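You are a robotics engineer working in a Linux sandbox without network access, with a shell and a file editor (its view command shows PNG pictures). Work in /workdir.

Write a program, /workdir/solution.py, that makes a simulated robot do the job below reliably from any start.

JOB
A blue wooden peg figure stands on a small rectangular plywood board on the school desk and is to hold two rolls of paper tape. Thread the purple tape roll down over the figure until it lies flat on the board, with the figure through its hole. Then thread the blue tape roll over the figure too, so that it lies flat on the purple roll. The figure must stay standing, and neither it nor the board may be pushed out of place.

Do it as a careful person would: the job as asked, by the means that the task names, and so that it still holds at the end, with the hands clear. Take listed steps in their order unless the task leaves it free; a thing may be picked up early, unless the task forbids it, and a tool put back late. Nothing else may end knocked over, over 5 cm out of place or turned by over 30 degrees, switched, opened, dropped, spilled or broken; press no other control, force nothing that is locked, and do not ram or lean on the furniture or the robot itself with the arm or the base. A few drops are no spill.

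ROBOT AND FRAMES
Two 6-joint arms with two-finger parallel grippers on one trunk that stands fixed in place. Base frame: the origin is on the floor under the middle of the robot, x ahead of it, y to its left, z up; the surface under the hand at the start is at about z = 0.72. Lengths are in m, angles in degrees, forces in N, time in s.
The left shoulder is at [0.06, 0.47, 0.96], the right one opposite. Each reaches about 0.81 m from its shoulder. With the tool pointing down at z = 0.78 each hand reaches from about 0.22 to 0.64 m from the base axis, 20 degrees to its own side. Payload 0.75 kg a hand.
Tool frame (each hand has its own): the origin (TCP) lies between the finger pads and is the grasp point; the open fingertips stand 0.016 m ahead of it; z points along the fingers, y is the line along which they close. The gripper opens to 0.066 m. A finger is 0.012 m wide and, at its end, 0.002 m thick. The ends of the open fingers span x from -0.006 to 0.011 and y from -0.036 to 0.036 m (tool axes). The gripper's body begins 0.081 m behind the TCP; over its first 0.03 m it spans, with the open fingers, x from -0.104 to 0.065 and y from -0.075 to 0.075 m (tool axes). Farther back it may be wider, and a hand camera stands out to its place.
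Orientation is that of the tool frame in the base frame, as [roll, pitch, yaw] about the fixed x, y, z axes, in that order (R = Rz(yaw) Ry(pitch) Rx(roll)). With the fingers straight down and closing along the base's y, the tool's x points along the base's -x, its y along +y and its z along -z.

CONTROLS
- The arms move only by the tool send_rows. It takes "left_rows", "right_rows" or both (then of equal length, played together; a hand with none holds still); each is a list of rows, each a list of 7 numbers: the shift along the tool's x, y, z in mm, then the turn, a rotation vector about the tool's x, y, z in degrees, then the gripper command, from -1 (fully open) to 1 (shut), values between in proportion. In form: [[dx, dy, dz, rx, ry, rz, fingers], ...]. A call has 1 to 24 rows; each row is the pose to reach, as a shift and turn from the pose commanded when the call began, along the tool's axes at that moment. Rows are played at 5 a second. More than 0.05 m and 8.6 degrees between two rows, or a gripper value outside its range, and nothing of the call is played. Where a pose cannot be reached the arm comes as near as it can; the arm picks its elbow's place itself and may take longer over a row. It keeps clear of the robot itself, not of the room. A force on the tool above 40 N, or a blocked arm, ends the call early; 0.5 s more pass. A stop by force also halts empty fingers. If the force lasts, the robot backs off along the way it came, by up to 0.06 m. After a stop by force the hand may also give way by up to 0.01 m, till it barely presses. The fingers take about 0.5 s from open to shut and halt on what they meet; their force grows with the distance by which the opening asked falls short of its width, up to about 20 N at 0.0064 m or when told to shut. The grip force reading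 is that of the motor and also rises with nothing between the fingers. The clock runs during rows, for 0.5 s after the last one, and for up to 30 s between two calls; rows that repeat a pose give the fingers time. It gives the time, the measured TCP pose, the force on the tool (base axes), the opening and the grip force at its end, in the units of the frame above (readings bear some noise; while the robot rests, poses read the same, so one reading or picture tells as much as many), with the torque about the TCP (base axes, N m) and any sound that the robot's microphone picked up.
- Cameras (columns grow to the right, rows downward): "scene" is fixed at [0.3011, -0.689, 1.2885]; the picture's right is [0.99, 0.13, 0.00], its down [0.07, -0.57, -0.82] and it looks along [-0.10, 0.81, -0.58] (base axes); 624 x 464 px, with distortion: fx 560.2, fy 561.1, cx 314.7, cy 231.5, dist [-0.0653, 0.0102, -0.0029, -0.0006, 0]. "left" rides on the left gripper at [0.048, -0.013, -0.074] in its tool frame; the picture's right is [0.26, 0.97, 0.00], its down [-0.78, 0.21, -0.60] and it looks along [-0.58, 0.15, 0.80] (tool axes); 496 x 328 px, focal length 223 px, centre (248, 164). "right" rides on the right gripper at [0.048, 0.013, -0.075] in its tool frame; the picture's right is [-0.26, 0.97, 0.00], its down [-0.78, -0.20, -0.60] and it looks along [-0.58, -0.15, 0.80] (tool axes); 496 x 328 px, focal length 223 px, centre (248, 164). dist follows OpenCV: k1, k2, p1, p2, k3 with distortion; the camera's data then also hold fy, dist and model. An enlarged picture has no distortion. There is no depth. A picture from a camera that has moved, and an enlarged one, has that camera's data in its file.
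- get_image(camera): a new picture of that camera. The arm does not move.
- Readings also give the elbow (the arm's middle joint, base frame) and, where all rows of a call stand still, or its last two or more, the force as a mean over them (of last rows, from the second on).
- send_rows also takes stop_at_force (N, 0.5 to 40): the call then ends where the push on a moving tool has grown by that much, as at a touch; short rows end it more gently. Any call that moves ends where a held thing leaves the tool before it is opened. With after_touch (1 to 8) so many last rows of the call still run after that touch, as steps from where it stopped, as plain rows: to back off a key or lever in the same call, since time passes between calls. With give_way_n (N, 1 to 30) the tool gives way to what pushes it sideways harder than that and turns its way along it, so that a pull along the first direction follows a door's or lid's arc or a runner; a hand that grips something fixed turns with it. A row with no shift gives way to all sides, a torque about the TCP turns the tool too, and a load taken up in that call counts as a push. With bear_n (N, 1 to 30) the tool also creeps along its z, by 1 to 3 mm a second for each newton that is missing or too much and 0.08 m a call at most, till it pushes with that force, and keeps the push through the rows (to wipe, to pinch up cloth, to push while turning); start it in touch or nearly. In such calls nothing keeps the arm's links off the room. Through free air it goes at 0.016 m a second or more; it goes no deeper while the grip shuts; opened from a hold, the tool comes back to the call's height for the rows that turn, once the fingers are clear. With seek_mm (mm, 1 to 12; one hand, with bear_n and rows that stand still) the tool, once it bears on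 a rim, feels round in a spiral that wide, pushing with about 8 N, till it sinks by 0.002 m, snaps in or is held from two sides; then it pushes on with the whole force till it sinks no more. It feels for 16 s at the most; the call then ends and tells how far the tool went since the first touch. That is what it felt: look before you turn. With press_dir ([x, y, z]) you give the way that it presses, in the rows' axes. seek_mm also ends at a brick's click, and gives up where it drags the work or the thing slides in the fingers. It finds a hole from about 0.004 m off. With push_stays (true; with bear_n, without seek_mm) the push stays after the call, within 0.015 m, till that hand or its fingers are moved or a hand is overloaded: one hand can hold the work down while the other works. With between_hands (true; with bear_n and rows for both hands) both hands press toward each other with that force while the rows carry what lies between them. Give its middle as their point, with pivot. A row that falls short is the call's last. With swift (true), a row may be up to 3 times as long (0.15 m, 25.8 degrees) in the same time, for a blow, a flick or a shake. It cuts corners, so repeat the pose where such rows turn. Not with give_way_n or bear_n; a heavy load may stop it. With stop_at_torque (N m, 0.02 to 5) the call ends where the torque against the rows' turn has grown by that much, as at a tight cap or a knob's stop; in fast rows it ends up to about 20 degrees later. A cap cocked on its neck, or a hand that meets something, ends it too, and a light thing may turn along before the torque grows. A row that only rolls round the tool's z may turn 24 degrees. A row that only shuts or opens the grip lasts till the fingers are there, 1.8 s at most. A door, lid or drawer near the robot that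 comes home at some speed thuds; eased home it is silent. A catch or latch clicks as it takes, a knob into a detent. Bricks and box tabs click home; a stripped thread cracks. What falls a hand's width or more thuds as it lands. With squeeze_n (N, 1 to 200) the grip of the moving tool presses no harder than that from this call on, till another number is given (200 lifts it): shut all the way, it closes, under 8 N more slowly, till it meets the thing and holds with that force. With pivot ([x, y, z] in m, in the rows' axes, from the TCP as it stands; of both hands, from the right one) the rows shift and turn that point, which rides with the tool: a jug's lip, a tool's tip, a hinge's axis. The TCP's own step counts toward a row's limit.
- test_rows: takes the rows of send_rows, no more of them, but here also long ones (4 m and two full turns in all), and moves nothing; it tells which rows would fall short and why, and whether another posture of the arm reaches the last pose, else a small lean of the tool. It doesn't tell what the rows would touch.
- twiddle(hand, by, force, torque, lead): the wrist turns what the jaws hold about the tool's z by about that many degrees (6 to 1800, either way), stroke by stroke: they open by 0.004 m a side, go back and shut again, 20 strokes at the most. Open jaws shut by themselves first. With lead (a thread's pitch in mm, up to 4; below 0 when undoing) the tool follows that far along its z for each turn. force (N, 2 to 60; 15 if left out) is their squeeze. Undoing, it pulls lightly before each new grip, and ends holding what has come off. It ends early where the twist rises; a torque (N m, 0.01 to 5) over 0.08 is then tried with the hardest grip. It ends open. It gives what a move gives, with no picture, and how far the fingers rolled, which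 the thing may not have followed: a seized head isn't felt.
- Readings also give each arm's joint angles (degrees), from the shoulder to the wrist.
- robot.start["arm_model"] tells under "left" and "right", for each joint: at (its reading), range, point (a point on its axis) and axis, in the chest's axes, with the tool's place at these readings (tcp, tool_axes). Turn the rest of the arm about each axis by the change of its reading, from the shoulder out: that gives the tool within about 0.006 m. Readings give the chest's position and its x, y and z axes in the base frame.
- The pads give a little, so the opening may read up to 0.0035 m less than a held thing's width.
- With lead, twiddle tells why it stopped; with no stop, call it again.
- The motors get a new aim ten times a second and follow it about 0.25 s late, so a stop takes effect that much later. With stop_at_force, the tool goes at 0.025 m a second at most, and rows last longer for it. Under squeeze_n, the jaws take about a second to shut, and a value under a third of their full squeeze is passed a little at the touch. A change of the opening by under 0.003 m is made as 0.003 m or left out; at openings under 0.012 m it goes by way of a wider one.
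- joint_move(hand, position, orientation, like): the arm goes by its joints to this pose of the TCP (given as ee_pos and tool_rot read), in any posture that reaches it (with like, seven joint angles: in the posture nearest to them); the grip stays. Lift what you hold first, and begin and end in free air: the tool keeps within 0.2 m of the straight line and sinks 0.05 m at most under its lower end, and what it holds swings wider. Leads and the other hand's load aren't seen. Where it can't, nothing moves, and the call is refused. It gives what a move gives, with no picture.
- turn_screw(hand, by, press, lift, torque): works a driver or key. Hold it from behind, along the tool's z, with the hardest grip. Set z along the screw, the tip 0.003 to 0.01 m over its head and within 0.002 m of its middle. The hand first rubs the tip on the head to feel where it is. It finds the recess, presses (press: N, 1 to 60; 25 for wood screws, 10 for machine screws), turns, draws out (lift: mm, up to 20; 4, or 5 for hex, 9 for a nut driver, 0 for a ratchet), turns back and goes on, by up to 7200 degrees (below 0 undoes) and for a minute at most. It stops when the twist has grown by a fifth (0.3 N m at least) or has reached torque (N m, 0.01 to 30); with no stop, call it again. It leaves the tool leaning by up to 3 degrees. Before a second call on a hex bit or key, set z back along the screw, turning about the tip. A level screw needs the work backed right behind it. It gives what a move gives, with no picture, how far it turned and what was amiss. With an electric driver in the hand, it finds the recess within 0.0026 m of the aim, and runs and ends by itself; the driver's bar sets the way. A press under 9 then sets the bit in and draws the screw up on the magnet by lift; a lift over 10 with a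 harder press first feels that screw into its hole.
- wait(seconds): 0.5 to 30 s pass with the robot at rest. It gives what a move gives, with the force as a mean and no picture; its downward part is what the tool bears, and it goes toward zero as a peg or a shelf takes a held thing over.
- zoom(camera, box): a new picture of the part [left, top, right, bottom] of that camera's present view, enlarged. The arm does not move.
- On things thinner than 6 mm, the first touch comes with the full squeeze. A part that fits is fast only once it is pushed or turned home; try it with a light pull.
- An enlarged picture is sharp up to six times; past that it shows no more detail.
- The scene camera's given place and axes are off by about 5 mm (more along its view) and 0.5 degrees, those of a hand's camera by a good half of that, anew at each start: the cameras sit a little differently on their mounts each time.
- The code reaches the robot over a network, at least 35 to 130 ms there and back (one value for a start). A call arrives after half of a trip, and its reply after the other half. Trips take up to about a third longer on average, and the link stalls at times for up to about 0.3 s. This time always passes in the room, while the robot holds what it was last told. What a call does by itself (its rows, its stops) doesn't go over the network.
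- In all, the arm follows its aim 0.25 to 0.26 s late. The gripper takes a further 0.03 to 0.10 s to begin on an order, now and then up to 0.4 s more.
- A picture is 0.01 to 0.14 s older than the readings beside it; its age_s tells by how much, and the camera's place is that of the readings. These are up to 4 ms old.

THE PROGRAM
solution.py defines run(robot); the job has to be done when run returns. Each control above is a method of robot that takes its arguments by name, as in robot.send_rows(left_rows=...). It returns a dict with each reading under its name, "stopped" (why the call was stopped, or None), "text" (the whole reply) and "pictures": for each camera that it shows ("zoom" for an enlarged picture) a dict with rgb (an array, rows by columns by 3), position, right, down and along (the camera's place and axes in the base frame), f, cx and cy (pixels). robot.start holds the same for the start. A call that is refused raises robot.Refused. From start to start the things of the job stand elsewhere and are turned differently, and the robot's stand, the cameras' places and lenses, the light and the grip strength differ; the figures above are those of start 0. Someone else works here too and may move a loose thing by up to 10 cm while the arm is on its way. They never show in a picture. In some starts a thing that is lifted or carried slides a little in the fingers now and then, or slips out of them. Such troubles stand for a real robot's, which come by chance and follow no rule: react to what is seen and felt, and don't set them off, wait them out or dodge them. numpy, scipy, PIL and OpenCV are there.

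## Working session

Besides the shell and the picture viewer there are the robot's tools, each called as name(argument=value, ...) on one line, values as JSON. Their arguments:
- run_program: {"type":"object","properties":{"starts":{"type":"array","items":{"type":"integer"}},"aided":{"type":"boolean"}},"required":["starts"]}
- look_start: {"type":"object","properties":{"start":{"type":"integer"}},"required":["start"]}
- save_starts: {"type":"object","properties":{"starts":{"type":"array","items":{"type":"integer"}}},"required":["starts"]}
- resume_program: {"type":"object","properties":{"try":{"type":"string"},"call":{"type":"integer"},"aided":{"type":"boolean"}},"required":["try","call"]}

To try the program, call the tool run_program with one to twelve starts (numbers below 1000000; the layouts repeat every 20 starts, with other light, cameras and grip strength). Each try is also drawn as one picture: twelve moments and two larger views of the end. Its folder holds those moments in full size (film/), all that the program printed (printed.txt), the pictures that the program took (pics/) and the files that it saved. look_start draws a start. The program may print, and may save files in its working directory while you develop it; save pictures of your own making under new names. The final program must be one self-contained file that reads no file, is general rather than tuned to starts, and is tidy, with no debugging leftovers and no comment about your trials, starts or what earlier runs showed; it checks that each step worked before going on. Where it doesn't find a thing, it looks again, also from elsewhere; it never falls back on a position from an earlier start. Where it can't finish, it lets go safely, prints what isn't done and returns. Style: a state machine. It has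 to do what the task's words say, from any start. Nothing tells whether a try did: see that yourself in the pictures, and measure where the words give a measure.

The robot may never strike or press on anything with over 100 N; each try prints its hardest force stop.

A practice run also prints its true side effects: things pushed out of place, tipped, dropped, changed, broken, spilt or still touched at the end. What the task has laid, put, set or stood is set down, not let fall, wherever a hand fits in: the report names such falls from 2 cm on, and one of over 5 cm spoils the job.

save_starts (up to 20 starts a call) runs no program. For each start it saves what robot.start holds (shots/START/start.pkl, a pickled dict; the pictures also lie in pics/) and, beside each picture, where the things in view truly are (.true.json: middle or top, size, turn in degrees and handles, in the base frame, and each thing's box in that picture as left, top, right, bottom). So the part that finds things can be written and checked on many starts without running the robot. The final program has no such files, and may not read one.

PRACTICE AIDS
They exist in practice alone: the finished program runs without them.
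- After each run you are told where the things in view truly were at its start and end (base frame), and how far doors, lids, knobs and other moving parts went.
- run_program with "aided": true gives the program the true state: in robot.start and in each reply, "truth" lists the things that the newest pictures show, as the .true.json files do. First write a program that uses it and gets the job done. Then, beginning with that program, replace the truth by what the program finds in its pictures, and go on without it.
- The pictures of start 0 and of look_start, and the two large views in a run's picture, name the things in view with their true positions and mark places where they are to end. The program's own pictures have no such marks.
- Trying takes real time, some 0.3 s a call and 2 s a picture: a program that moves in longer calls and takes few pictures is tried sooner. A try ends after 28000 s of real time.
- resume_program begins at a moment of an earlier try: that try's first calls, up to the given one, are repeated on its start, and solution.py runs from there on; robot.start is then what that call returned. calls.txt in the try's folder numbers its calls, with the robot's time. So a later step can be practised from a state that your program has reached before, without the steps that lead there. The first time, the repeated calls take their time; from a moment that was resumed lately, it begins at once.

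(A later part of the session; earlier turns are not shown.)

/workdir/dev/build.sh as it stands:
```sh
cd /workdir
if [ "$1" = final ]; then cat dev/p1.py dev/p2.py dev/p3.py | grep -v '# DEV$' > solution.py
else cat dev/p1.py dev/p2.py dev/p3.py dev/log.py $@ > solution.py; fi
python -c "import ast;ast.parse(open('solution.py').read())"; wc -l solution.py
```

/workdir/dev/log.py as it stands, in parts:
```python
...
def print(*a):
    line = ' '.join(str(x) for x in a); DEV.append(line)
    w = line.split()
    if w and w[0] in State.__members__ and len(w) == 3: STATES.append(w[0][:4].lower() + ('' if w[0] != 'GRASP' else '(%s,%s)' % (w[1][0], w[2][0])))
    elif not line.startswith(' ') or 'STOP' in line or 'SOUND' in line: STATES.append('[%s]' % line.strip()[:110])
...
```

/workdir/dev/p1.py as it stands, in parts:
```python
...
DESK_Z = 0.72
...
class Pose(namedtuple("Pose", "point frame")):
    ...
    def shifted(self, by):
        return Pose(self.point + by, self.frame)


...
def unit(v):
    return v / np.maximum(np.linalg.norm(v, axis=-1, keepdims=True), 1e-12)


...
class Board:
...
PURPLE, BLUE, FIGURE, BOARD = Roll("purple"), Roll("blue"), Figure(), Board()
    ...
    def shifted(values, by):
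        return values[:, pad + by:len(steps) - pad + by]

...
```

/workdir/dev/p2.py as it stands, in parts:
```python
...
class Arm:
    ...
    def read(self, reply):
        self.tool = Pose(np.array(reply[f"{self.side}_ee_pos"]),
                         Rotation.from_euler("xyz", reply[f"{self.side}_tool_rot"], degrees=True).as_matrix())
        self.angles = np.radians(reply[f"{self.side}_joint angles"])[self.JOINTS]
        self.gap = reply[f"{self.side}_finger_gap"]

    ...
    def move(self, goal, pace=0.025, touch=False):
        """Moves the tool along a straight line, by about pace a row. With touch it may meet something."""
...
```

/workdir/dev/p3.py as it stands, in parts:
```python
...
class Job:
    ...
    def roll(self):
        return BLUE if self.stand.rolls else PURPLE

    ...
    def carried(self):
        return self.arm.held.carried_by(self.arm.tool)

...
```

```bash
cd /workdir; cat > dev/stage.py <<'E'

# Staged setbacks (dev only): the scenario is picked by where the first roll truly lies.
def stage(job):
    x, y, _ = next(t['centre'] for t in job.robot.start['truth'] if t['name'] == 'paper tape roll' and t['centre'][1] < -0.1)
    todo = list(next(v for k, v in SCENARIOS.items() if np.hypot(k[0] - x, k[1] - y) < 0.003))
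    def drop():
        arm = job.arm; rows = [[0, 0, 0, 0, 0, 0, g] for g in (-0.75, -0.75, 1, 1, 1)]
        arm.read(job.robot.send_rows(**{arm.side + '_rows': rows})); print('STAGED', todo.pop(0), (job.carried.point * 1000).round())
    spot = job.handover_spot
    def handover_spot(a, b):
        if todo and todo[0][0] == 'far': s = todo.pop(0); print('STAGED', s); return np.array([*s[1], DESK_Z])
        return spot(a, b)
    job.handover_spot = handover_spot
    aim = job.aim
    def staged_aim():
        if todo and todo[0][:2] == ('carry', job.roll.colour):
            arm = job.arm; way = job.places[FIGURE].point - arm.tool.point; way[2] = 0
            arm.move(arm.tool.shifted(way - unit(way) * todo[0][2])); drop()
        return aim()
    job.aim = staged_aim
    step = job.dev_step
    def dev_step(offset, room):
        step(offset, room)
        if todo and todo[0][:2] == ('thread', job.roll.colour) and offset[2] < todo[0][2]: drop()
    job.dev_step = dev_step
SCENARIOS = {(0.51, -0.227): [('carry', 'purple', 0.1), ('far', (0.555, 0.005)), ('thread', 'blue', 0.07)],
             (0.352, -0.267): [('thread', 'purple', 0.055), ('carry', 'blue', 0.07)],
             (0.304, -0.291): [('carry', 'purple', 0.045), ('carry', 'blue', 0.04)]}
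E
sh dev/build.sh dev/stage.py
```

```text
1208 solution.py
```

run_program(starts=[27,33,36], aided=true)

```text
start 27: the program ran to its end; ended at 517 s after 212 calls; force stops 0; side effects: none; picture: runs/013_start27/film.png
truly, at the start (base frame, m): paper tape roll middle [0.51, -0.227, 0.727], turned -126.0 degrees; plywood plaque middle [0.51, -0.11, 0.724], turned -90.0 degrees; paper tape roll middle [0.449, 0.076, 0.727], turned -48.0 degrees; twine reel middle [0.592, -0.315, 0.736], turned -86.0 degrees; pink paper middle [0.53, -0.48, 0.732], its own corners [[0.388, -0.382, 0.732], [0.392, -0.582, 0.732], [0.672, -0.578, 0.732], [0.668, -0.378, 0.732]], 100% lying open; pink folder middle [0.525, -0.48, 0.726], turned -88.0 degrees; button middle [0.631, -0.247, 0.722], turned -72.0 degrees; twine reel middle [0.693, -0.302, 0.736], turned -65.0 degrees; button middle [0.634, -0.216, 0.722], turned -99.0 degrees; wooden peg figure middle [0.51, -0.11, 0.758], turned -90.0 degrees; button middle [0.666, -0.247, 0.722], turned -90.0 degrees; button middle [0.632, -0.18, 0.722], turned -96.0 degrees; button middle [0.668, -0.214, 0.722], turned -93.0 degrees; button middle [0.668, -0.183, 0.722], turned -76.0 degrees; plywood offcut middle [0.608, 0.109, 0.729], turned -115.0 degrees; plywood offcut middle [0.631, 0.131, 0.735], turned -39.0 degrees
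truly, at the end (base frame, m): paper tape roll middle [0.51, -0.11, 0.735], turned -116.0 degrees; plywood plaque middle [0.51, -0.11, 0.724], turned -90.0 degrees; paper tape roll middle [0.549, -0.017, 0.732], turned -46.0 degrees; pink paper middle [0.53, -0.48, 0.732], its own corners [[0.388, -0.382, 0.732], [0.392, -0.582, 0.732], [0.672, -0.578, 0.732], [0.668, -0.378, 0.732]], 100% lying open; pink folder middle [0.525, -0.48, 0.726], turned -88.0 degrees; twine reel middle [0.592, -0.315, 0.736], turned -86.0 degrees; wooden peg figure middle [0.51, -0.11, 0.758], turned -90.0 degrees; button middle [0.631, -0.247, 0.722], turned -72.0 degrees
truly, parts that move: stapler arm turns from 0 (shut) to 16 (open) degrees: -0 at the start, -0 to -0 on the way, -0 at the end; clear bead case lid turns from 0 (shut) to 105 (open) degrees: -0 at the start, -0 to -0 on the way, -0 at the end
surv choo appr gras(p,r) appr choo appr gras(p,r) aim [STAGED ('carry', 'purple', 0.1) [ 462.0 -191.0  832.0]] [AIM: Dropped] reco surv choo appr gras(p,r) aim thre rele insp choo [STAGED ('far', (0.555, 0.005))] appr gras(b,l) set_ choo appr gras(b,l) [GRASP: Blocked] reco surv choo [CHOOSE_HAND: Blocked] reco surv [SURVEY: Blocked] reco surv [SURVEY: Blocked] reco surv [SURVEY: Blocked] reco surv [SURVEY: Blocked] reco surv [SURVEY: Blocked] reco surv [SURVEY: Blocked] reco surv [SURVEY: Blocked] reco surv [SURVEY: Blocked] reco surv choo [CHOOSE_HAND: Blocked] reco surv [SURVEY: Blocked] reco surv [SURVEY: Blocked] reco surv [SURVEY: Blocked] reco surv [SURVEY: Blocked] reco give park [PARK: Blocked] park [PARK: Blocked] park [PARK: Blocked] park [PARK: Blocked] park [PARK: Blocked] park [PARK: Blocked] park [PARK: Blocked] park [PARK: Blocked] park [PARK: Blocked] park [PARK: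 Blocked] park [PARK: Blocked] park [PARK: Blocked] park [PARK: Blocked] park [PARK: Blocked] park [PARK: Blocked] park [PARK: Blocked] [Not done: the blue roll isn't on the figure (SURVEY failed too often).] [calls 212 time 517.3 cpu 8 Fmax 32]

start 33: the program ran to its end; ended at 119 s after 85 calls; force stops 0; side effects: none; picture: runs/013_start33/film.png
truly, at the start (base frame, m): paper tape roll middle [0.352, -0.267, 0.727], turned 177.0 degrees; plywood plaque middle [0.46, -0.06, 0.724], turned -90.0 degrees; paper tape roll middle [0.343, -0.02, 0.727], turned -8.0 degrees; wooden peg figure middle [0.46, -0.06, 0.758], turned -90.0 degrees; pink paper middle [0.48, -0.43, 0.732], its own corners [[0.338, -0.333, 0.732], [0.342, -0.532, 0.732], [0.622, -0.528, 0.732], [0.618, -0.328, 0.732]], 100% lying open; pink folder middle [0.475, -0.43, 0.726], turned -88.0 degrees; twine reel middle [0.542, -0.265, 0.736], turned -86.0 degrees; lamp shade middle [0.728, -0.205, 1.164], turned to 0.0 degrees (shut -50.0, open 50.0); plywood offcut middle [0.558, 0.159, 0.729], turned -115.0 degrees; lamp boom middle [0.727, -0.385, 1.225], turned to -0.1 degrees (shut -20.0, open 35.0); plywood offcut middle [0.581, 0.181, 0.735], turned -39.0 degrees; plywood offcut middle [0.57, 0.172, 0.723], turned -70.0 degrees; lamp arm middle [0.726, -0.556, 1.069], turned to -0.0 degrees (shut -25.0, open 15.0); twine reel middle [0.643, -0.252, 0.736], turned -65.0 degrees; button middle [0.582, -0.13, 0.722], turned -96.0 degrees; button middle [0.584, -0.166, 0.722], turned -99.0 degrees
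truly, at the end (base frame, m): paper tape roll middle [0.459, -0.059, 0.735], turned -156.0 degrees; plywood plaque middle [0.46, -0.06, 0.724], turned -90.0 degrees; paper tape roll middle [0.461, -0.06, 0.75], turned 24.0 degrees; stapler middle [0.515, 0.508, 0.803], turned -112.0 degrees; pink paper middle [0.48, -0.43, 0.732], its own corners [[0.338, -0.333, 0.732], [0.342, -0.532, 0.732], [0.622, -0.528, 0.732], [0.618, -0.328, 0.732]], 100% lying open; pink folder middle [0.475, -0.43, 0.726], turned -88.0 degrees; plywood star middle [0.438, 0.506, 0.726], turned -68.0 degrees; clear box middle [0.5, 0.508, 0.754], turned -90.0 degrees; clear box middle [0.545, 0.388, 0.754], turned -90.0 degrees; clear bead case lid middle [0.608, 0.388, 0.803], turned to -0.0 degrees (shut 0.0, open 105.0); twine reel middle [0.542, -0.265, 0.736], turned -86.0 degrees; clear bead case middle [0.61, 0.388, 0.761], turned -90.0 degrees; plywood offcut middle [0.581, 0.181, 0.735], turned -39.0 degrees; drawing paper middle [0.595, 0.218, 0.72], its own corners [[0.447, 0.323, 0.721], [0.447, 0.113, 0.721], [0.743, 0.113, 0.72], [0.744, 0.323, 0.72]], 100% lying open; plywood offcut middle [0.558, 0.159, 0.729], turned -115.0 degrees; lamp arm middle [0.726, -0.556, 1.069], turned to -0.0 degrees (shut -25.0, open 15.0)
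truly, parts that move: lamp shade turns from -50 (shut) to 50 (open) degrees: 0 at the start, 0 to 0 on the way, 0 at the end; lamp boom turns from -20 (shut) to 35 (open) degrees: -0.1 at the start, -0.1 to -0.1 on the way, -0.1 at the end; lamp arm turns from -25 (shut) to 15 (open) degrees: -0 at the start, -0 to -0 on the way, -0 at the end; clear bead case lid turns from 0 (shut) to 105 (open) degrees: -0 at the start, -0 to -0 on the way, -0 at the end; stapler arm turns from 0 (shut) to 16 (open) degrees: -0 at the start, -0 to -0 on the way, -0 at the end
surv choo appr gras(p,r) aim thre [STAGED ('thread', 'purple', 0.055) [457.0 -58.0 781.0]] [THREAD: Dropped] reco insp choo appr gras(b,r) appr choo appr gras(b,r) aim [STAGED ('carry', 'blue', 0.07) [387.0 -72.0 832.0]] [AIM: Dropped] reco surv choo appr gras(b,r) aim thre rele insp park [Done: both rolls lie flat around the standing figure.] [calls 85 time 119.0 cpu 7 Fmax 33]

start 36: the program ran to its end; ended at 141 s after 98 calls; force stops 0; side effects: none; picture: runs/013_start36/film.png
truly, at the start (base frame, m): paper tape roll middle [0.304, -0.291, 0.727], turned -138.0 degrees; plywood plaque middle [0.41, -0.11, 0.724], turned -90.0 degrees; paper tape roll middle [0.31, 0.0, 0.727], turned -54.0 degrees; wooden peg figure middle [0.41, -0.11, 0.758], turned -90.0 degrees; lamp shade middle [0.678, -0.255, 1.164], turned to 0.0 degrees (shut -50.0, open 50.0); plywood offcut middle [0.508, 0.109, 0.729], turned -115.0 degrees; lamp boom middle [0.677, -0.435, 1.225], turned to -0.1 degrees (shut -20.0, open 35.0); plywood offcut middle [0.531, 0.131, 0.735], turned -39.0 degrees; plywood offcut middle [0.52, 0.122, 0.723], turned -70.0 degrees; twine reel middle [0.492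, -0.315, 0.736], turned -86.0 degrees; pink paper middle [0.43, -0.48, 0.732], its own corners [[0.288, -0.382, 0.732], [0.292, -0.582, 0.732], [0.572, -0.578, 0.732], [0.568, -0.378, 0.732]], 100% lying open; pink folder middle [0.425, -0.48, 0.726], turned -88.0 degrees; drawing paper middle [0.545, 0.168, 0.72], its own corners [[0.397, 0.273, 0.721], [0.396, 0.063, 0.721], [0.693, 0.063, 0.72], [0.693, 0.273, 0.72]], 100% lying open; button middle [0.531, -0.247, 0.722], turned -72.0 degrees; button middle [0.532, -0.18, 0.722], turned -96.0 degrees; twine reel middle [0.593, -0.302, 0.736], turned -65.0 degrees
truly, at the end (base frame, m): paper tape roll middle [0.409, -0.11, 0.735], turned -138.0 degrees; plywood plaque middle [0.41, -0.11, 0.724], turned -90.0 degrees; paper tape roll middle [0.41, -0.11, 0.75], turned 16.0 degrees; stapler arm middle [0.464, 0.456, 0.835], turned to -0.0 degrees (shut 0.0, open 16.0); stapler middle [0.465, 0.458, 0.803], turned -112.0 degrees; plywood star middle [0.387, 0.456, 0.726], turned -68.0 degrees; clear box middle [0.45, 0.458, 0.754], turned -90.0 degrees; pink paper middle [0.43, -0.48, 0.732], its own corners [[0.288, -0.382, 0.732], [0.292, -0.582, 0.732], [0.572, -0.578, 0.732], [0.568, -0.378, 0.732]], 100% lying open; pink folder middle [0.425, -0.48, 0.726], turned -88.0 degrees; clear bead case lid middle [0.558, 0.338, 0.803], turned to -0.0 degrees (shut 0.0, open 105.0); clear box middle [0.495, 0.338, 0.754], turned -90.0 degrees; twine reel middle [0.492, -0.315, 0.736], turned -86.0 degrees; clear bead case middle [0.56, 0.338, 0.761], turned -90.0 degrees; button middle [0.531, -0.247, 0.722], turned -72.0 degrees; twine reel middle [0.593, -0.302, 0.736], turned -65.0 degrees; wooden peg figure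 middle [0.41, -0.11, 0.758], turned -90.0 degrees
truly, parts that move: lamp shade turns from -50 (shut) to 50 (open) degrees: 0 at the start, 0 to 0 on the way, 0 at the end; lamp boom turns from -20 (shut) to 35 (open) degrees: -0.1 at the start, -0.1 to -0.1 on the way, -0.1 at the end; stapler arm turns from 0 (shut) to 16 (open) degrees: -0 at the start, -0 to -0 on the way, -0 at the end; clear bead case lid turns from 0 (shut) to 105 (open) degrees: -0 at the start, -0 to -0 on the way, -0 at the end
surv choo appr gras(p,r) aim [STAGED ('carry', 'purple', 0.045) [ 372.0 -153.0  831.0]] [AIM: Dropped] reco surv choo appr gras(p,r) aim thre rele insp choo appr gras(b,r) aim [STAGED ('carry', 'blue', 0.04) [369.0 -81.0 831.0]] [AIM: Dropped] reco surv choo appr gras(b,r) aim thre rele insp park [Done: both rolls lie flat around the standing figure.] [calls 98 time 140.9 cpu 8 Fmax 21]
```

```bash
cd /workdir; grep -v -E 'partsup|shows|thread' runs/013_start27/dev.txt | awk '/STAGED \(.far/{f=1} f' | head -48| cut -c1-170; cat runs/013_start27/calls.txt | sed -n 76,86p | cut -c1-200
```

```text
STAGED ('far', (0.555, 0.005))
      move 65 r [-204.7 -219.5  156.3] err [-2.9  2.0  3.7] [ 0.8 -1.7  0.3] str 0.259 F 14 gap 66.0
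APPROACH blue left
      move 66 l [ 265.3 -138.7 -147.3] err [-3.2 -1.7 -8.1] [ 0.5  1.5 -0.3] str 0.472 F 18 gap 66.0
   costs 0/42:0.43 15/42:0.46 -15/42:0.52 30/42:0.48 -30/42:0.68 45/42:0.54 -45/42:0.79 60/42:0.65 -60/42:0.89 75/42:0.84 -75/42:0.96 90/44:2.68 -90/44:2.67
GRASP blue left
      move 68 l [ 55.2 -11.1  -3.9] err [-0.0  0.1  1.2] [-0.1 -0.2 -0.2] str 0.425 F 8 gap 66.0
      move 69 l [ -3.4   2.2 -56.3] err [-0.2 -2.8  0.2] [ 0.1 -0.0 -0.2] str 0.422 F 5 gap 66.0
   grasp 0.045 miss [ -1.8 -11.6  41.7] axis [ 0.2  6.0] z 8.1 shift [-0.8  0.4  0.5]
      move 71 l [ -9.3  12.0 -24.4] err [ 0.9 -2.8  0.3] [-0.2 -0.1 -0.3] str 0.402 F 7 gap 66.0
   grasp 0.018 miss [  3.2   1.3  15.9] axis [ 1.7  6.5] z 10.5 shift [-0.9  0.4  0.6]
      move 73 l [ -1.1  -2.9 -15.8] err [-1.0 -2.0  0.9] [-0.3  0.2 -0.3] str 0.404 F 19 gap 66.0
   grasp 0.0 miss [-2.6 -2.4  1.5] axis [ 1.8  6.3] z 9.9 shift [-0.9  0.4  0.6]
      move 75 l [ 0.1  3.4 -1.5] err [ 0.7 -1.2  1.5] [-0.3 -0.0 -0.3] str 0.403 F 9 gap 65.8
   grasp 0.0 miss [-0.4 -1.6  1.1] axis [ 1.8  6.3] z 10.3 shift [-0.9  0.4  0.6]
      move 78 l [  0.0   0.0  96.5] err [ 0.8 -1.6  0.4] [-0.4 -0.3 -0.4] str 0.404 F 13 gap 46.7
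SET_ASIDE blue left
      move 79 l [129.9  14.0  -0.4] err [-10.7  -0.1  -3.7] [-2.4  0.4  0.0] str 0.542 F 24 gap 46.7
      move 81 l [  2.7   2.7 -65.3] err [-4.4 -5.1 -8.7] [-1.3  0.8 -1.2] str 0.533 F 12 gap 46.7
      move 83 l [  0.4  -1.5 -10.8] err [-1.7 -6.1 -2.5] [-1.3  0.2 -1.3] str 0.529 F 7 gap 46.7
      move 85 l [  0.0   0.0  92.5] err [-3.3 -1.6 -3.5] [-1.1  0.4 -0.9] str 0.527 F 9 gap 65.8
CHOOSE_HAND blue left
APPROACH blue left
      move 86 l [-124.9   20.2   13.5] err [ 1.8  1.2  4.1] [-1.9 -0.3 -1.4] str 0.399 F 18 gap 65.8
   costs 0/36:0.71 15/38:0.69 -15/38:0.84 30/44:0.76 -30/44:0.96 45/44:1.07 -45/44:1.25 60/44:5.97 -60/44:4.76 75/44:11.33 -75/44:8.61 90/44:15.07 -90/44:12.41
GRASP blue left
      move 88 l [124.8 -25.6 -30.9] err [-88.6   8.4  17.8] [ -2.5  -4.0 -12.1] str 0.541 F 17 gap 65.8
      move 89 l [ 88.6  -8.4 -17.8] err [-88.6   8.9  19.1] [ -2.5  -3.6 -12.1] str 0.541 F 17 gap 65.8
      move 90 l [ 88.6  -8.9 -19.1] err [-89.3   9.1  19.4] [ -2.6  -3.6 -12.1] str 0.541 F 17 gap 65.8
GRASP: Blocked 
RECOVER blue left
SURVEY blue left
CHOOSE_HAND blue left
      move 93 l [-212.5  288.4  152.1] err [ 18.6 131.2  -1.4] [ -3.8  -3.4 -11.5] str 0.259 F 11 gap 65.8
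      move 94 l [ -18.6 -131.2    1.4] err [ 17.4 132.8  -6.8] [ -4.0  -2.4 -11.4] str 0.259 F 15 gap 65.8
      move 95 l [ -17.4 -132.8    6.8] err [ 18.5 134.1  -6.6] [ -4.0  -2.3 -11.6] str 0.259 F 16 gap 65.8
CHOOSE_HAND: Blocked 
RECOVER blue left
SURVEY blue left
      move 97 l [-63.8  -0.0 -53.3] err [ 95.9 102.5 -20.0] [ -4.7  -0.3 -12.6] str 0.228 F 15 gap 65.8
      move 98 l [ -95.9 -102.5   20.0] err [ 94.5 105.4 -20.8] [ -4.5   0.5 -12.0] str 0.228 F 16 gap 65.8
      move 99 l [ -94.5 -105.4   20.8] err [ 94.4 103.2 -21.7] [ -4.4   0.4 -12.1] str 0.228 F 16 gap 65.8
SURVEY: Blocked 
RECOVER blue left
SURVEY blue left
      move 102 l [ 392.7 -364.1   77.5] err [-207.2  212.7  -32.9] [ -0.9  -7.5 -12.3] str 0.468 F 11 gap 65.8
      move 103 l [ 207.2 -212.7   32.9] err [-206.0  215.3  -32.5] [ -0.7  -7.7 -12.4] str 0.468 F 15 gap 65.8
      move 104 l [ 206.0 -215.3   32.5] err [-205.4  215.0  -32.2] [ -0.5  -7.8 -12.6] str 0.468 F 15 gap 65.8
76 104.6 s get_image
77 106.0 s send_rows
78 108.7 s send_rows
79 111.0 s send_rows
80 111.0 s zoom
81 113.4 s send_rows
82 113.5 s zoom
83 115.3 s send_rows
84 116.7 s send_rows
85 119.3 s send_rows
86 121.7 s send_rows
```

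View /workdir/runs/013_start27/film.png

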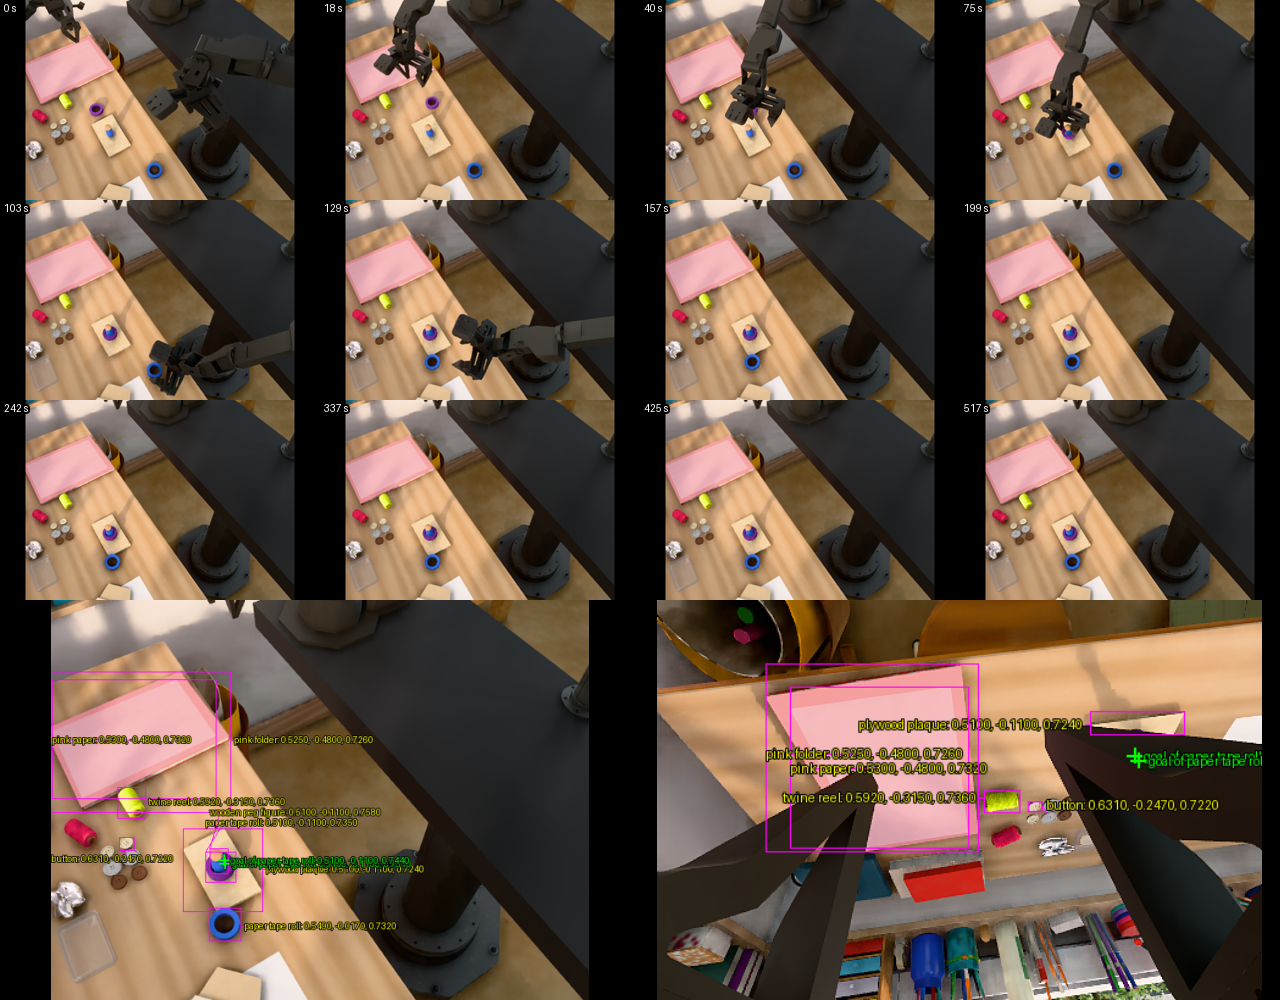

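```bash
cd /workdir; cat > solution.py <<'E'
def run(robot):
    print(robot.start["text"][:1500]); print(robot.start.keys())
    print([r for r in __import__("pickle").load(open("/workdir/shots/0/start.pkl","rb"))["arm_model"]["left"]["range"]] if 0 else "")
E
python - <<'E'
import pickle
m=pickle.load(open("/workdir/shots/0/start.pkl","rb"))["arm_model"]["left"]; print(m)
E
```

```text
{'at': [61.99, 27.32, 0.0, 52.84, 0.05, 100.6, 61.86], 'range': [[-175.0, 175.0], [-104.0, 70.0], [0.0, 0.0], [2.0, 178.0], [-175.0, 175.0], [-105.0, 126.0], [-175.0, 175.0]], 'point': [[0.06, 0.47, -0.048], [0.06, 0.47, 0.0], [0.06, 0.47, 0.0], [0.1495, 0.3017, 0.2392], [0.242, 0.1278, 0.2734], [0.2883, 0.0408, 0.2905], [0.2876, 0.0419, 0.1858]], 'axis': [[0.0, 0.0, -1.0], [0.8829, 0.4696, 0.0], [0.0, 0.0, 0.0], [0.8829, 0.4696, 0.0], [-0.4626, 0.8699, -0.171], [0.883, 0.4694, -0.0008], [0.0069, -0.0113, 0.9999]], 'slides': [False, False, False, False, False, False, False], 'tcp': [0.287, 0.043, 0.0908], 'tool_axes': [[-1.0, 0.0017, 0.0062], [0.0017, 0.9999, 0.0113], [-0.0061, 0.0113, -0.9999]]}
```

resume_program(try="013_start27", call=88)

```text
start 27: the program ran to its end; ended at 123 s after 0 calls; force stops 0; side effects: none; picture: runs/014_start27/film.png
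truly, at the start (base frame, m): paper tape roll middle [0.51, -0.227, 0.727], turned -126.0 degrees; plywood plaque middle [0.51, -0.11, 0.724], turned -90.0 degrees; paper tape roll middle [0.449, 0.076, 0.727], turned -48.0 degrees; twine reel middle [0.592, -0.315, 0.736], turned -86.0 degrees; pink paper middle [0.53, -0.48, 0.732], its own corners [[0.388, -0.382, 0.732], [0.392, -0.582, 0.732], [0.672, -0.578, 0.732], [0.668, -0.378, 0.732]], 100% lying open; pink folder middle [0.525, -0.48, 0.726], turned -88.0 degrees; button middle [0.631, -0.247, 0.722], turned -72.0 degrees; twine reel middle [0.693, -0.302, 0.736], turned -65.0 degrees; button middle [0.634, -0.216, 0.722], turned -99.0 degrees; wooden peg figure middle [0.51, -0.11, 0.758], turned -90.0 degrees; button middle [0.666, -0.247, 0.722], turned -90.0 degrees; button middle [0.632, -0.18, 0.722], turned -96.0 degrees; button middle [0.668, -0.214, 0.722], turned -93.0 degrees; button middle [0.668, -0.183, 0.722], turned -76.0 degrees; plywood offcut middle [0.608, 0.109, 0.729], turned -115.0 degrees; plywood offcut middle [0.631, 0.131, 0.735], turned -39.0 degrees
truly, at the end (base frame, m): paper tape roll middle [0.51, -0.11, 0.735], turned -116.0 degrees; plywood plaque middle [0.51, -0.11, 0.724], turned -90.0 degrees; paper tape roll middle [0.549, -0.017, 0.732], turned -46.0 degrees; plywood offcut middle [0.608, 0.109, 0.729], turned -115.0 degrees; wooden peg figure middle [0.51, -0.11, 0.758], turned -90.0 degrees; plywood offcut middle [0.62, 0.122, 0.723], turned -70.0 degrees; plywood offcut middle [0.631, 0.131, 0.735], turned -39.0 degrees; drawing paper middle [0.645, 0.168, 0.72], its own corners [[0.497, 0.273, 0.721], [0.496, 0.063, 0.721], [0.793, 0.063, 0.72],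 [0.793, 0.273, 0.72]], 100% lying open; button middle [0.632, -0.18, 0.722], turned -96.0 degrees; button middle [0.668, -0.183, 0.722], turned -76.0 degrees; clear box middle [0.595, 0.338, 0.754], turned -90.0 degrees; button middle [0.634, -0.216, 0.722], turned -99.0 degrees; bead tray middle [0.75, -0.1, 0.728], turned -90.0 degrees; wooden bead middle [0.62, 0.339, 0.735], turned -102.0 degrees; clear bead case lid middle [0.658, 0.338, 0.803], turned to -0.0 degrees (shut 0.0, open 105.0); pink paper middle [0.53, -0.48, 0.732], its own corners [[0.388, -0.382, 0.732], [0.392, -0.582, 0.732], [0.672, -0.578, 0.732], [0.668, -0.378, 0.732]], 100% lying open
truly, parts that move: clear bead case lid turns from 0 (shut) to 105 (open) degrees: -0 at the start, -0 to -0 on the way, -0 at the end
time: 123.4
left_ee_pos: [0.4631, 0.067, 0.8459]
left_tool_rot: [-175.8, 41.5, 140.0]
left_ft_force: [-10.6, 11.9, 2.2]
left_ft_torque: [-0.28, -0.25, 0.08]
left_finger_gap: 0.0658
left_grip_force: 0.1
left_joint angles: [44.6, 31.1, 0.0, 98.4, -173.1, -9.0, 176.6]
left_elbow: [0.207, 0.325, 1.1861]
left hand out of reach, approached as far as the arm can: row 4 (row 4: joint 6 at its end (1 is at the shoulder); short by 0.014 m and 2.0 degrees)
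right_ee_pos: [0.324, -0.3997, 1.0042]
right_tool_rot: [179.2, 7.4, -165.4]
right_ft_force: [3.7, 0.9, -0.2]
right_ft_torque: [0.0, -0.06, 0.01]
right_finger_gap: 0.066
right_grip_force: 0.0
right_joint angles: [14.3, -19.9, 0.0, 121.5, 0.9, 71.1, -0.7]
right_elbow: [0.0151, -0.481, 1.262]
left joints allow a turn about the tool's z of: [350.0, 0.0]
chest position: [-0.0, 0.0001, 0.96]
chest axes: [[1.0, 0.0, 0.0], [0.0, 1.0, 0.0], [0.0, 0.0, 1.0]]
dict_keys(['stopped', 'text', 'time', 'left_ee_pos', 'left_tool_rot', 'left_ft_force', 'left_ft_torque', 'left_finger_gap', 'left_grip_force', 'left_joint angles', 'left_elbow', 'left hand out of reach, approached as far as the arm can', 'right_ee_pos', 'right_tool_rot', 'right_ft_force', 'right_ft_torque', 'right_finger_gap', 'right_grip_force', 'right_joint angles', 'right_elbow', "left joints allow a turn about the tool's z of", 'chest position', 'chest axes', 'pictures', 'arm_model'])
```

resume_program(try="013_start27", call=79)

```text
start 27: the program ran to its end; ended at 111 s after 0 calls; force stops 0; side effects: washi is still touched; picture: runs/015_start27/film.png
truly, at the start (base frame, m): paper tape roll middle [0.51, -0.227, 0.727], turned -126.0 degrees; plywood plaque middle [0.51, -0.11, 0.724], turned -90.0 degrees; paper tape roll middle [0.449, 0.076, 0.727], turned -48.0 degrees; twine reel middle [0.592, -0.315, 0.736], turned -86.0 degrees; pink paper middle [0.53, -0.48, 0.732], its own corners [[0.388, -0.382, 0.732], [0.392, -0.582, 0.732], [0.672, -0.578, 0.732], [0.668, -0.378, 0.732]], 100% lying open; pink folder middle [0.525, -0.48, 0.726], turned -88.0 degrees; button middle [0.631, -0.247, 0.722], turned -72.0 degrees; twine reel middle [0.693, -0.302, 0.736],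 turned -65.0 degrees; button middle [0.634, -0.216, 0.722], turned -99.0 degrees; wooden peg figure middle [0.51, -0.11, 0.758], turned -90.0 degrees; button middle [0.666, -0.247, 0.722], turned -90.0 degrees; button middle [0.632, -0.18, 0.722], turned -96.0 degrees; button middle [0.668, -0.214, 0.722], turned -93.0 degrees; button middle [0.668, -0.183, 0.722], turned -76.0 degrees; plywood offcut middle [0.608, 0.109, 0.729], turned -115.0 degrees; plywood offcut middle [0.631, 0.131, 0.735], turned -39.0 degrees
truly, at the end (base frame, m): paper tape roll middle [0.51, -0.11, 0.735], turned -116.0 degrees; plywood plaque middle [0.51, -0.11, 0.724], turned -90.0 degrees; paper tape roll middle [0.558, -0.012, 0.84], turned -45.0 degrees; plywood offcut middle [0.608, 0.109, 0.729], turned -115.0 degrees; plywood offcut middle [0.62, 0.122, 0.723], turned -70.0 degrees; plywood offcut middle [0.631, 0.131, 0.735], turned -39.0 degrees; button middle [0.632, -0.18, 0.722], turned -96.0 degrees; drawing paper middle [0.645, 0.168, 0.72], its own corners [[0.497, 0.273, 0.721], [0.496, 0.063, 0.721], [0.793, 0.063, 0.72], [0.793, 0.273, 0.72]], 100% lying open; button middle [0.668, -0.183, 0.722], turned -76.0 degrees; bead tray middle [0.75, -0.1, 0.728], turned -90.0 degrees; button middle [0.634, -0.216, 0.722], turned -99.0 degrees; button middle [0.668, -0.214, 0.722], turned -93.0 degrees; button middle [0.631, -0.247, 0.722], turned -72.0 degrees; button middle [0.666, -0.247, 0.722], turned -90.0 degrees; crumpled foil middle [0.754, -0.193, 0.734], turned -87.0 degrees; twine reel middle [0.592, -0.315, 0.736], turned -86.0 degrees
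truly, parts that move: clear bead case lid turns from 0 (shut) to 105 (open) degrees: -0 at the start, -0 to -0 on the way, -0 at the end
time: 111.0
left_ee_pos: [0.5388, 0.0085, 0.8413]
left_tool_rot: [-176.8, 41.6, 138.2]
left_ft_force: [-15.1, 18.5, 1.6]
left_ft_torque: [-0.9, 0.36, 0.48]
left_finger_gap: 0.0467
left_grip_force: 31.5
left_joint angles: [43.3, 47.4, 0.0, 67.9, -174.3, -23.1, 175.8]
left_elbow: [0.25, 0.291, 1.1191]
left hand out of reach, approached as far as the arm can: row 8 (row 8: joint 4, 6 at its end (1 is at the shoulder); short by 0.007 m and 2.0 degrees)
right_ee_pos: [0.3244, -0.3995, 1.0036]
right_tool_rot: [179.2, 7.3, -165.4]
right_ft_force: [5.4, 1.6, -0.4]
right_ft_torque: [0.0, -0.15, 0.01]
right_finger_gap: 0.066
right_grip_force: 0.0
right_joint angles: [14.3, -19.8, 0.0, 121.5, 0.9, 71.1, -0.6]
right_elbow: [0.0161, -0.481, 1.262]
left joints allow a turn about the tool's z of: [350.0, 0.0]
chest position: [-0.0, 0.0001, 0.96]
chest axes: [[1.0, 0.0, 0.0], [0.0, 1.0, 0.0], [0.0, 0.0, 1.0]]
dict_keys(['stopped', 'text', 'time', 'left_ee_pos', 'left_tool_rot', 'left_ft_force', 'left_ft_torque', 'left_finger_gap', 'left_grip_force', 'left_joint angles', 'left_elbow', 'left hand out of reach, approached as far as the arm can', 'right_ee_pos', 'right_tool_rot', 'right_ft_force', 'right_ft_torque', 'right_finger_gap', 'right_grip_force', 'right_joint angles', 'right_elbow', "left joints allow a turn about the tool's z of", 'chest position', 'chest axes', 'pictures', 'arm_model'])
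```

```bash
cd /workdir; cat > /tmp/x.py <<'E'
import sys,pickle,glob
import numpy as np
for r in sorted(glob.glob('runs/009*')+glob.glob('runs/01[012]*')):
    out=[]
    for l in pickle.load(open(r+'/log.pkl','rb')):
        if 'tool' not in l: continue
        p,R=l['tool']; sh=np.array([.06,.47 if l['side']=='left' else -.47,.96]); w=p-0.2*R[:,2]-sh
        d=np.hypot(*w[:2]); rad=w[:2]/d
        phi=np.arcsin(min(1,np.linalg.norm(w)/0.606))+np.arctan2(w[2],d)
        out.append((np.degrees(phi-np.arctan2(R[:2,2]@rad,-R[2,2])),np.degrees(np.arcsin(rad[0]*R[1,2]-rad[1]*R[0,2])),l['call'],bool(l['held'])))
    b=min(out); h=min(o for o in out if o[3]); print(r[5:],'%.0f/%.0f c%d held %.0f'%(b[:3]+h[:1]),end=' | ')
E
python /tmp/x.py; echo; grep -E 'move|grasp' runs/011_start28/dev.txt | sed -n 6,20p | cut -c1-130
```

```text
009_start10 20/1 c11 held 40 | 009_start11 10/0 c11 held 33 | 009_start12 16/-0 c56 held 46 | 009_start13 18/0 c11 held 52 | 009_start14 17/-4 c11 held 44 | 009_start15 28/-6 c11 held 53 | 009_start2 12/-4 c11 held 38 | 009_start8 -3/1 c19 held 26 | 010_start16 11/0 c11 held 39 | 010_start17 18/2 c11 held 33 | 010_start18 20/-0 c21 held 51 | 010_start19 21/0 c11 held 38 | 010_start20 13/0 c19 held 31 | 010_start21 21/-11 c11 held 40 | 010_start22 13/-4 c11 held 37 | 010_start23 43/0 c11 held 45 | 011_start24 27/-0 c7 held 32 | 011_start25 28/-3 c7 held 43 | 011_start26 22/3 c19 held 33 | 011_start27 14/0 c72 held 37 | 011_start28 0/-0 c19 held 32 | 011_start29 24/3 c68 held 48 | 011_start30 28/3 c73 held 28 | 011_start31 18/-8 c19 held 39 | 012_start27 26/-3 c19 held 36 | 012_start32 13/-0 c56 held 37 | 012_start33 17/2 c11 held 55 | 012_start34 9/3 c46 held 38 | 012_start35 25/0 c11 held 45 | 012_start36 11/-0 c11 held 41 | 
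      move 9 r [-50.9  11.6   8.5] err [ 0.5  0.2  1.8] [ 0.1 -0.5 -0.2] str 0.370 F 8 gap 66.0
      move 11 r [ 15.4 -88.9  -1.8] err [ 0.0  0.5 -0.5] [ 0.1  0.3  0.1] str 0.376 F 14 gap 66.0
      move 13 r [ 50.9  -1.2 -13.2] err [-0.7 -0.6  0.0] [ 0.1  0.2 -0.2] str 0.368 F 7 gap 66.0
      move 14 r [ -0.6   0.2 -55.0] err [ 0.1 -0.2 -0.9] [ 0.0  0.2 -0.3] str 0.366 F 6 gap 66.0
   grasp 0.045 miss [ 2.1 -1.3 43.9] axis [-0.7 -2.0] z 2.1 shift [ 1.3 -0.5 -1.2]
      move 16 r [ -2.1   1.4 -26.0] err [-0.0  0.7  0.5] [-0.7  0.2 -0.5] str 0.359 F 6 gap 66.0
   grasp 0.018 miss [-0.8  1.5 18.4] axis [-0.7 -1.8] z 2.1 shift [ 1.3 -0.5 -1.2]
      move 18 r [ -0.2  -1.9 -18.4] err [-0.5  1.0  0.1] [-0.8  0.3 -0.9] str 0.359 F 12 gap 66.0
   grasp 0.0 miss [-0.7  1.0  0.1] axis [-0.7 -1.7] z 2.1 shift [ 1.3 -0.5 -1.2]
      move 21 r [   0.0    0.0  103.3] err [-1.8  2.3 -0.6] [ 0.4  0.1  0.1] str 0.360 F 10 gap 43.2
      move 22 r [174.1 144.6  -4.4] err [-0.0 -0.5 -4.0] [ 0.0  0.2  0.3] str 0.514 F 20 gap 43.2
      move 24 r [ 41.8 -74.1 -14.0] err [ 0.4 -0.2  0.6] [ 0.2  0.1  0.2] str 0.555 F 27 gap 43.2
      move 26 r [-3.1  4.3  0.0] err [-0.8 -0.9 -5.4] [-0.0  0.4  0.2] str 0.546 F 28 gap 43.2
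      move 28 r [  1.1   1.1 -12.0] err [-0.1  0.2  1.3] [-0.0  0.0  0.2] str 0.546 F 8 gap 43.2
      move 30 r [  0.6  -0.5 -12.0] err [-0.9  0.9 -1.2] [ 0.0  0.1  0.1] str 0.547 F 14 gap 43.2
```

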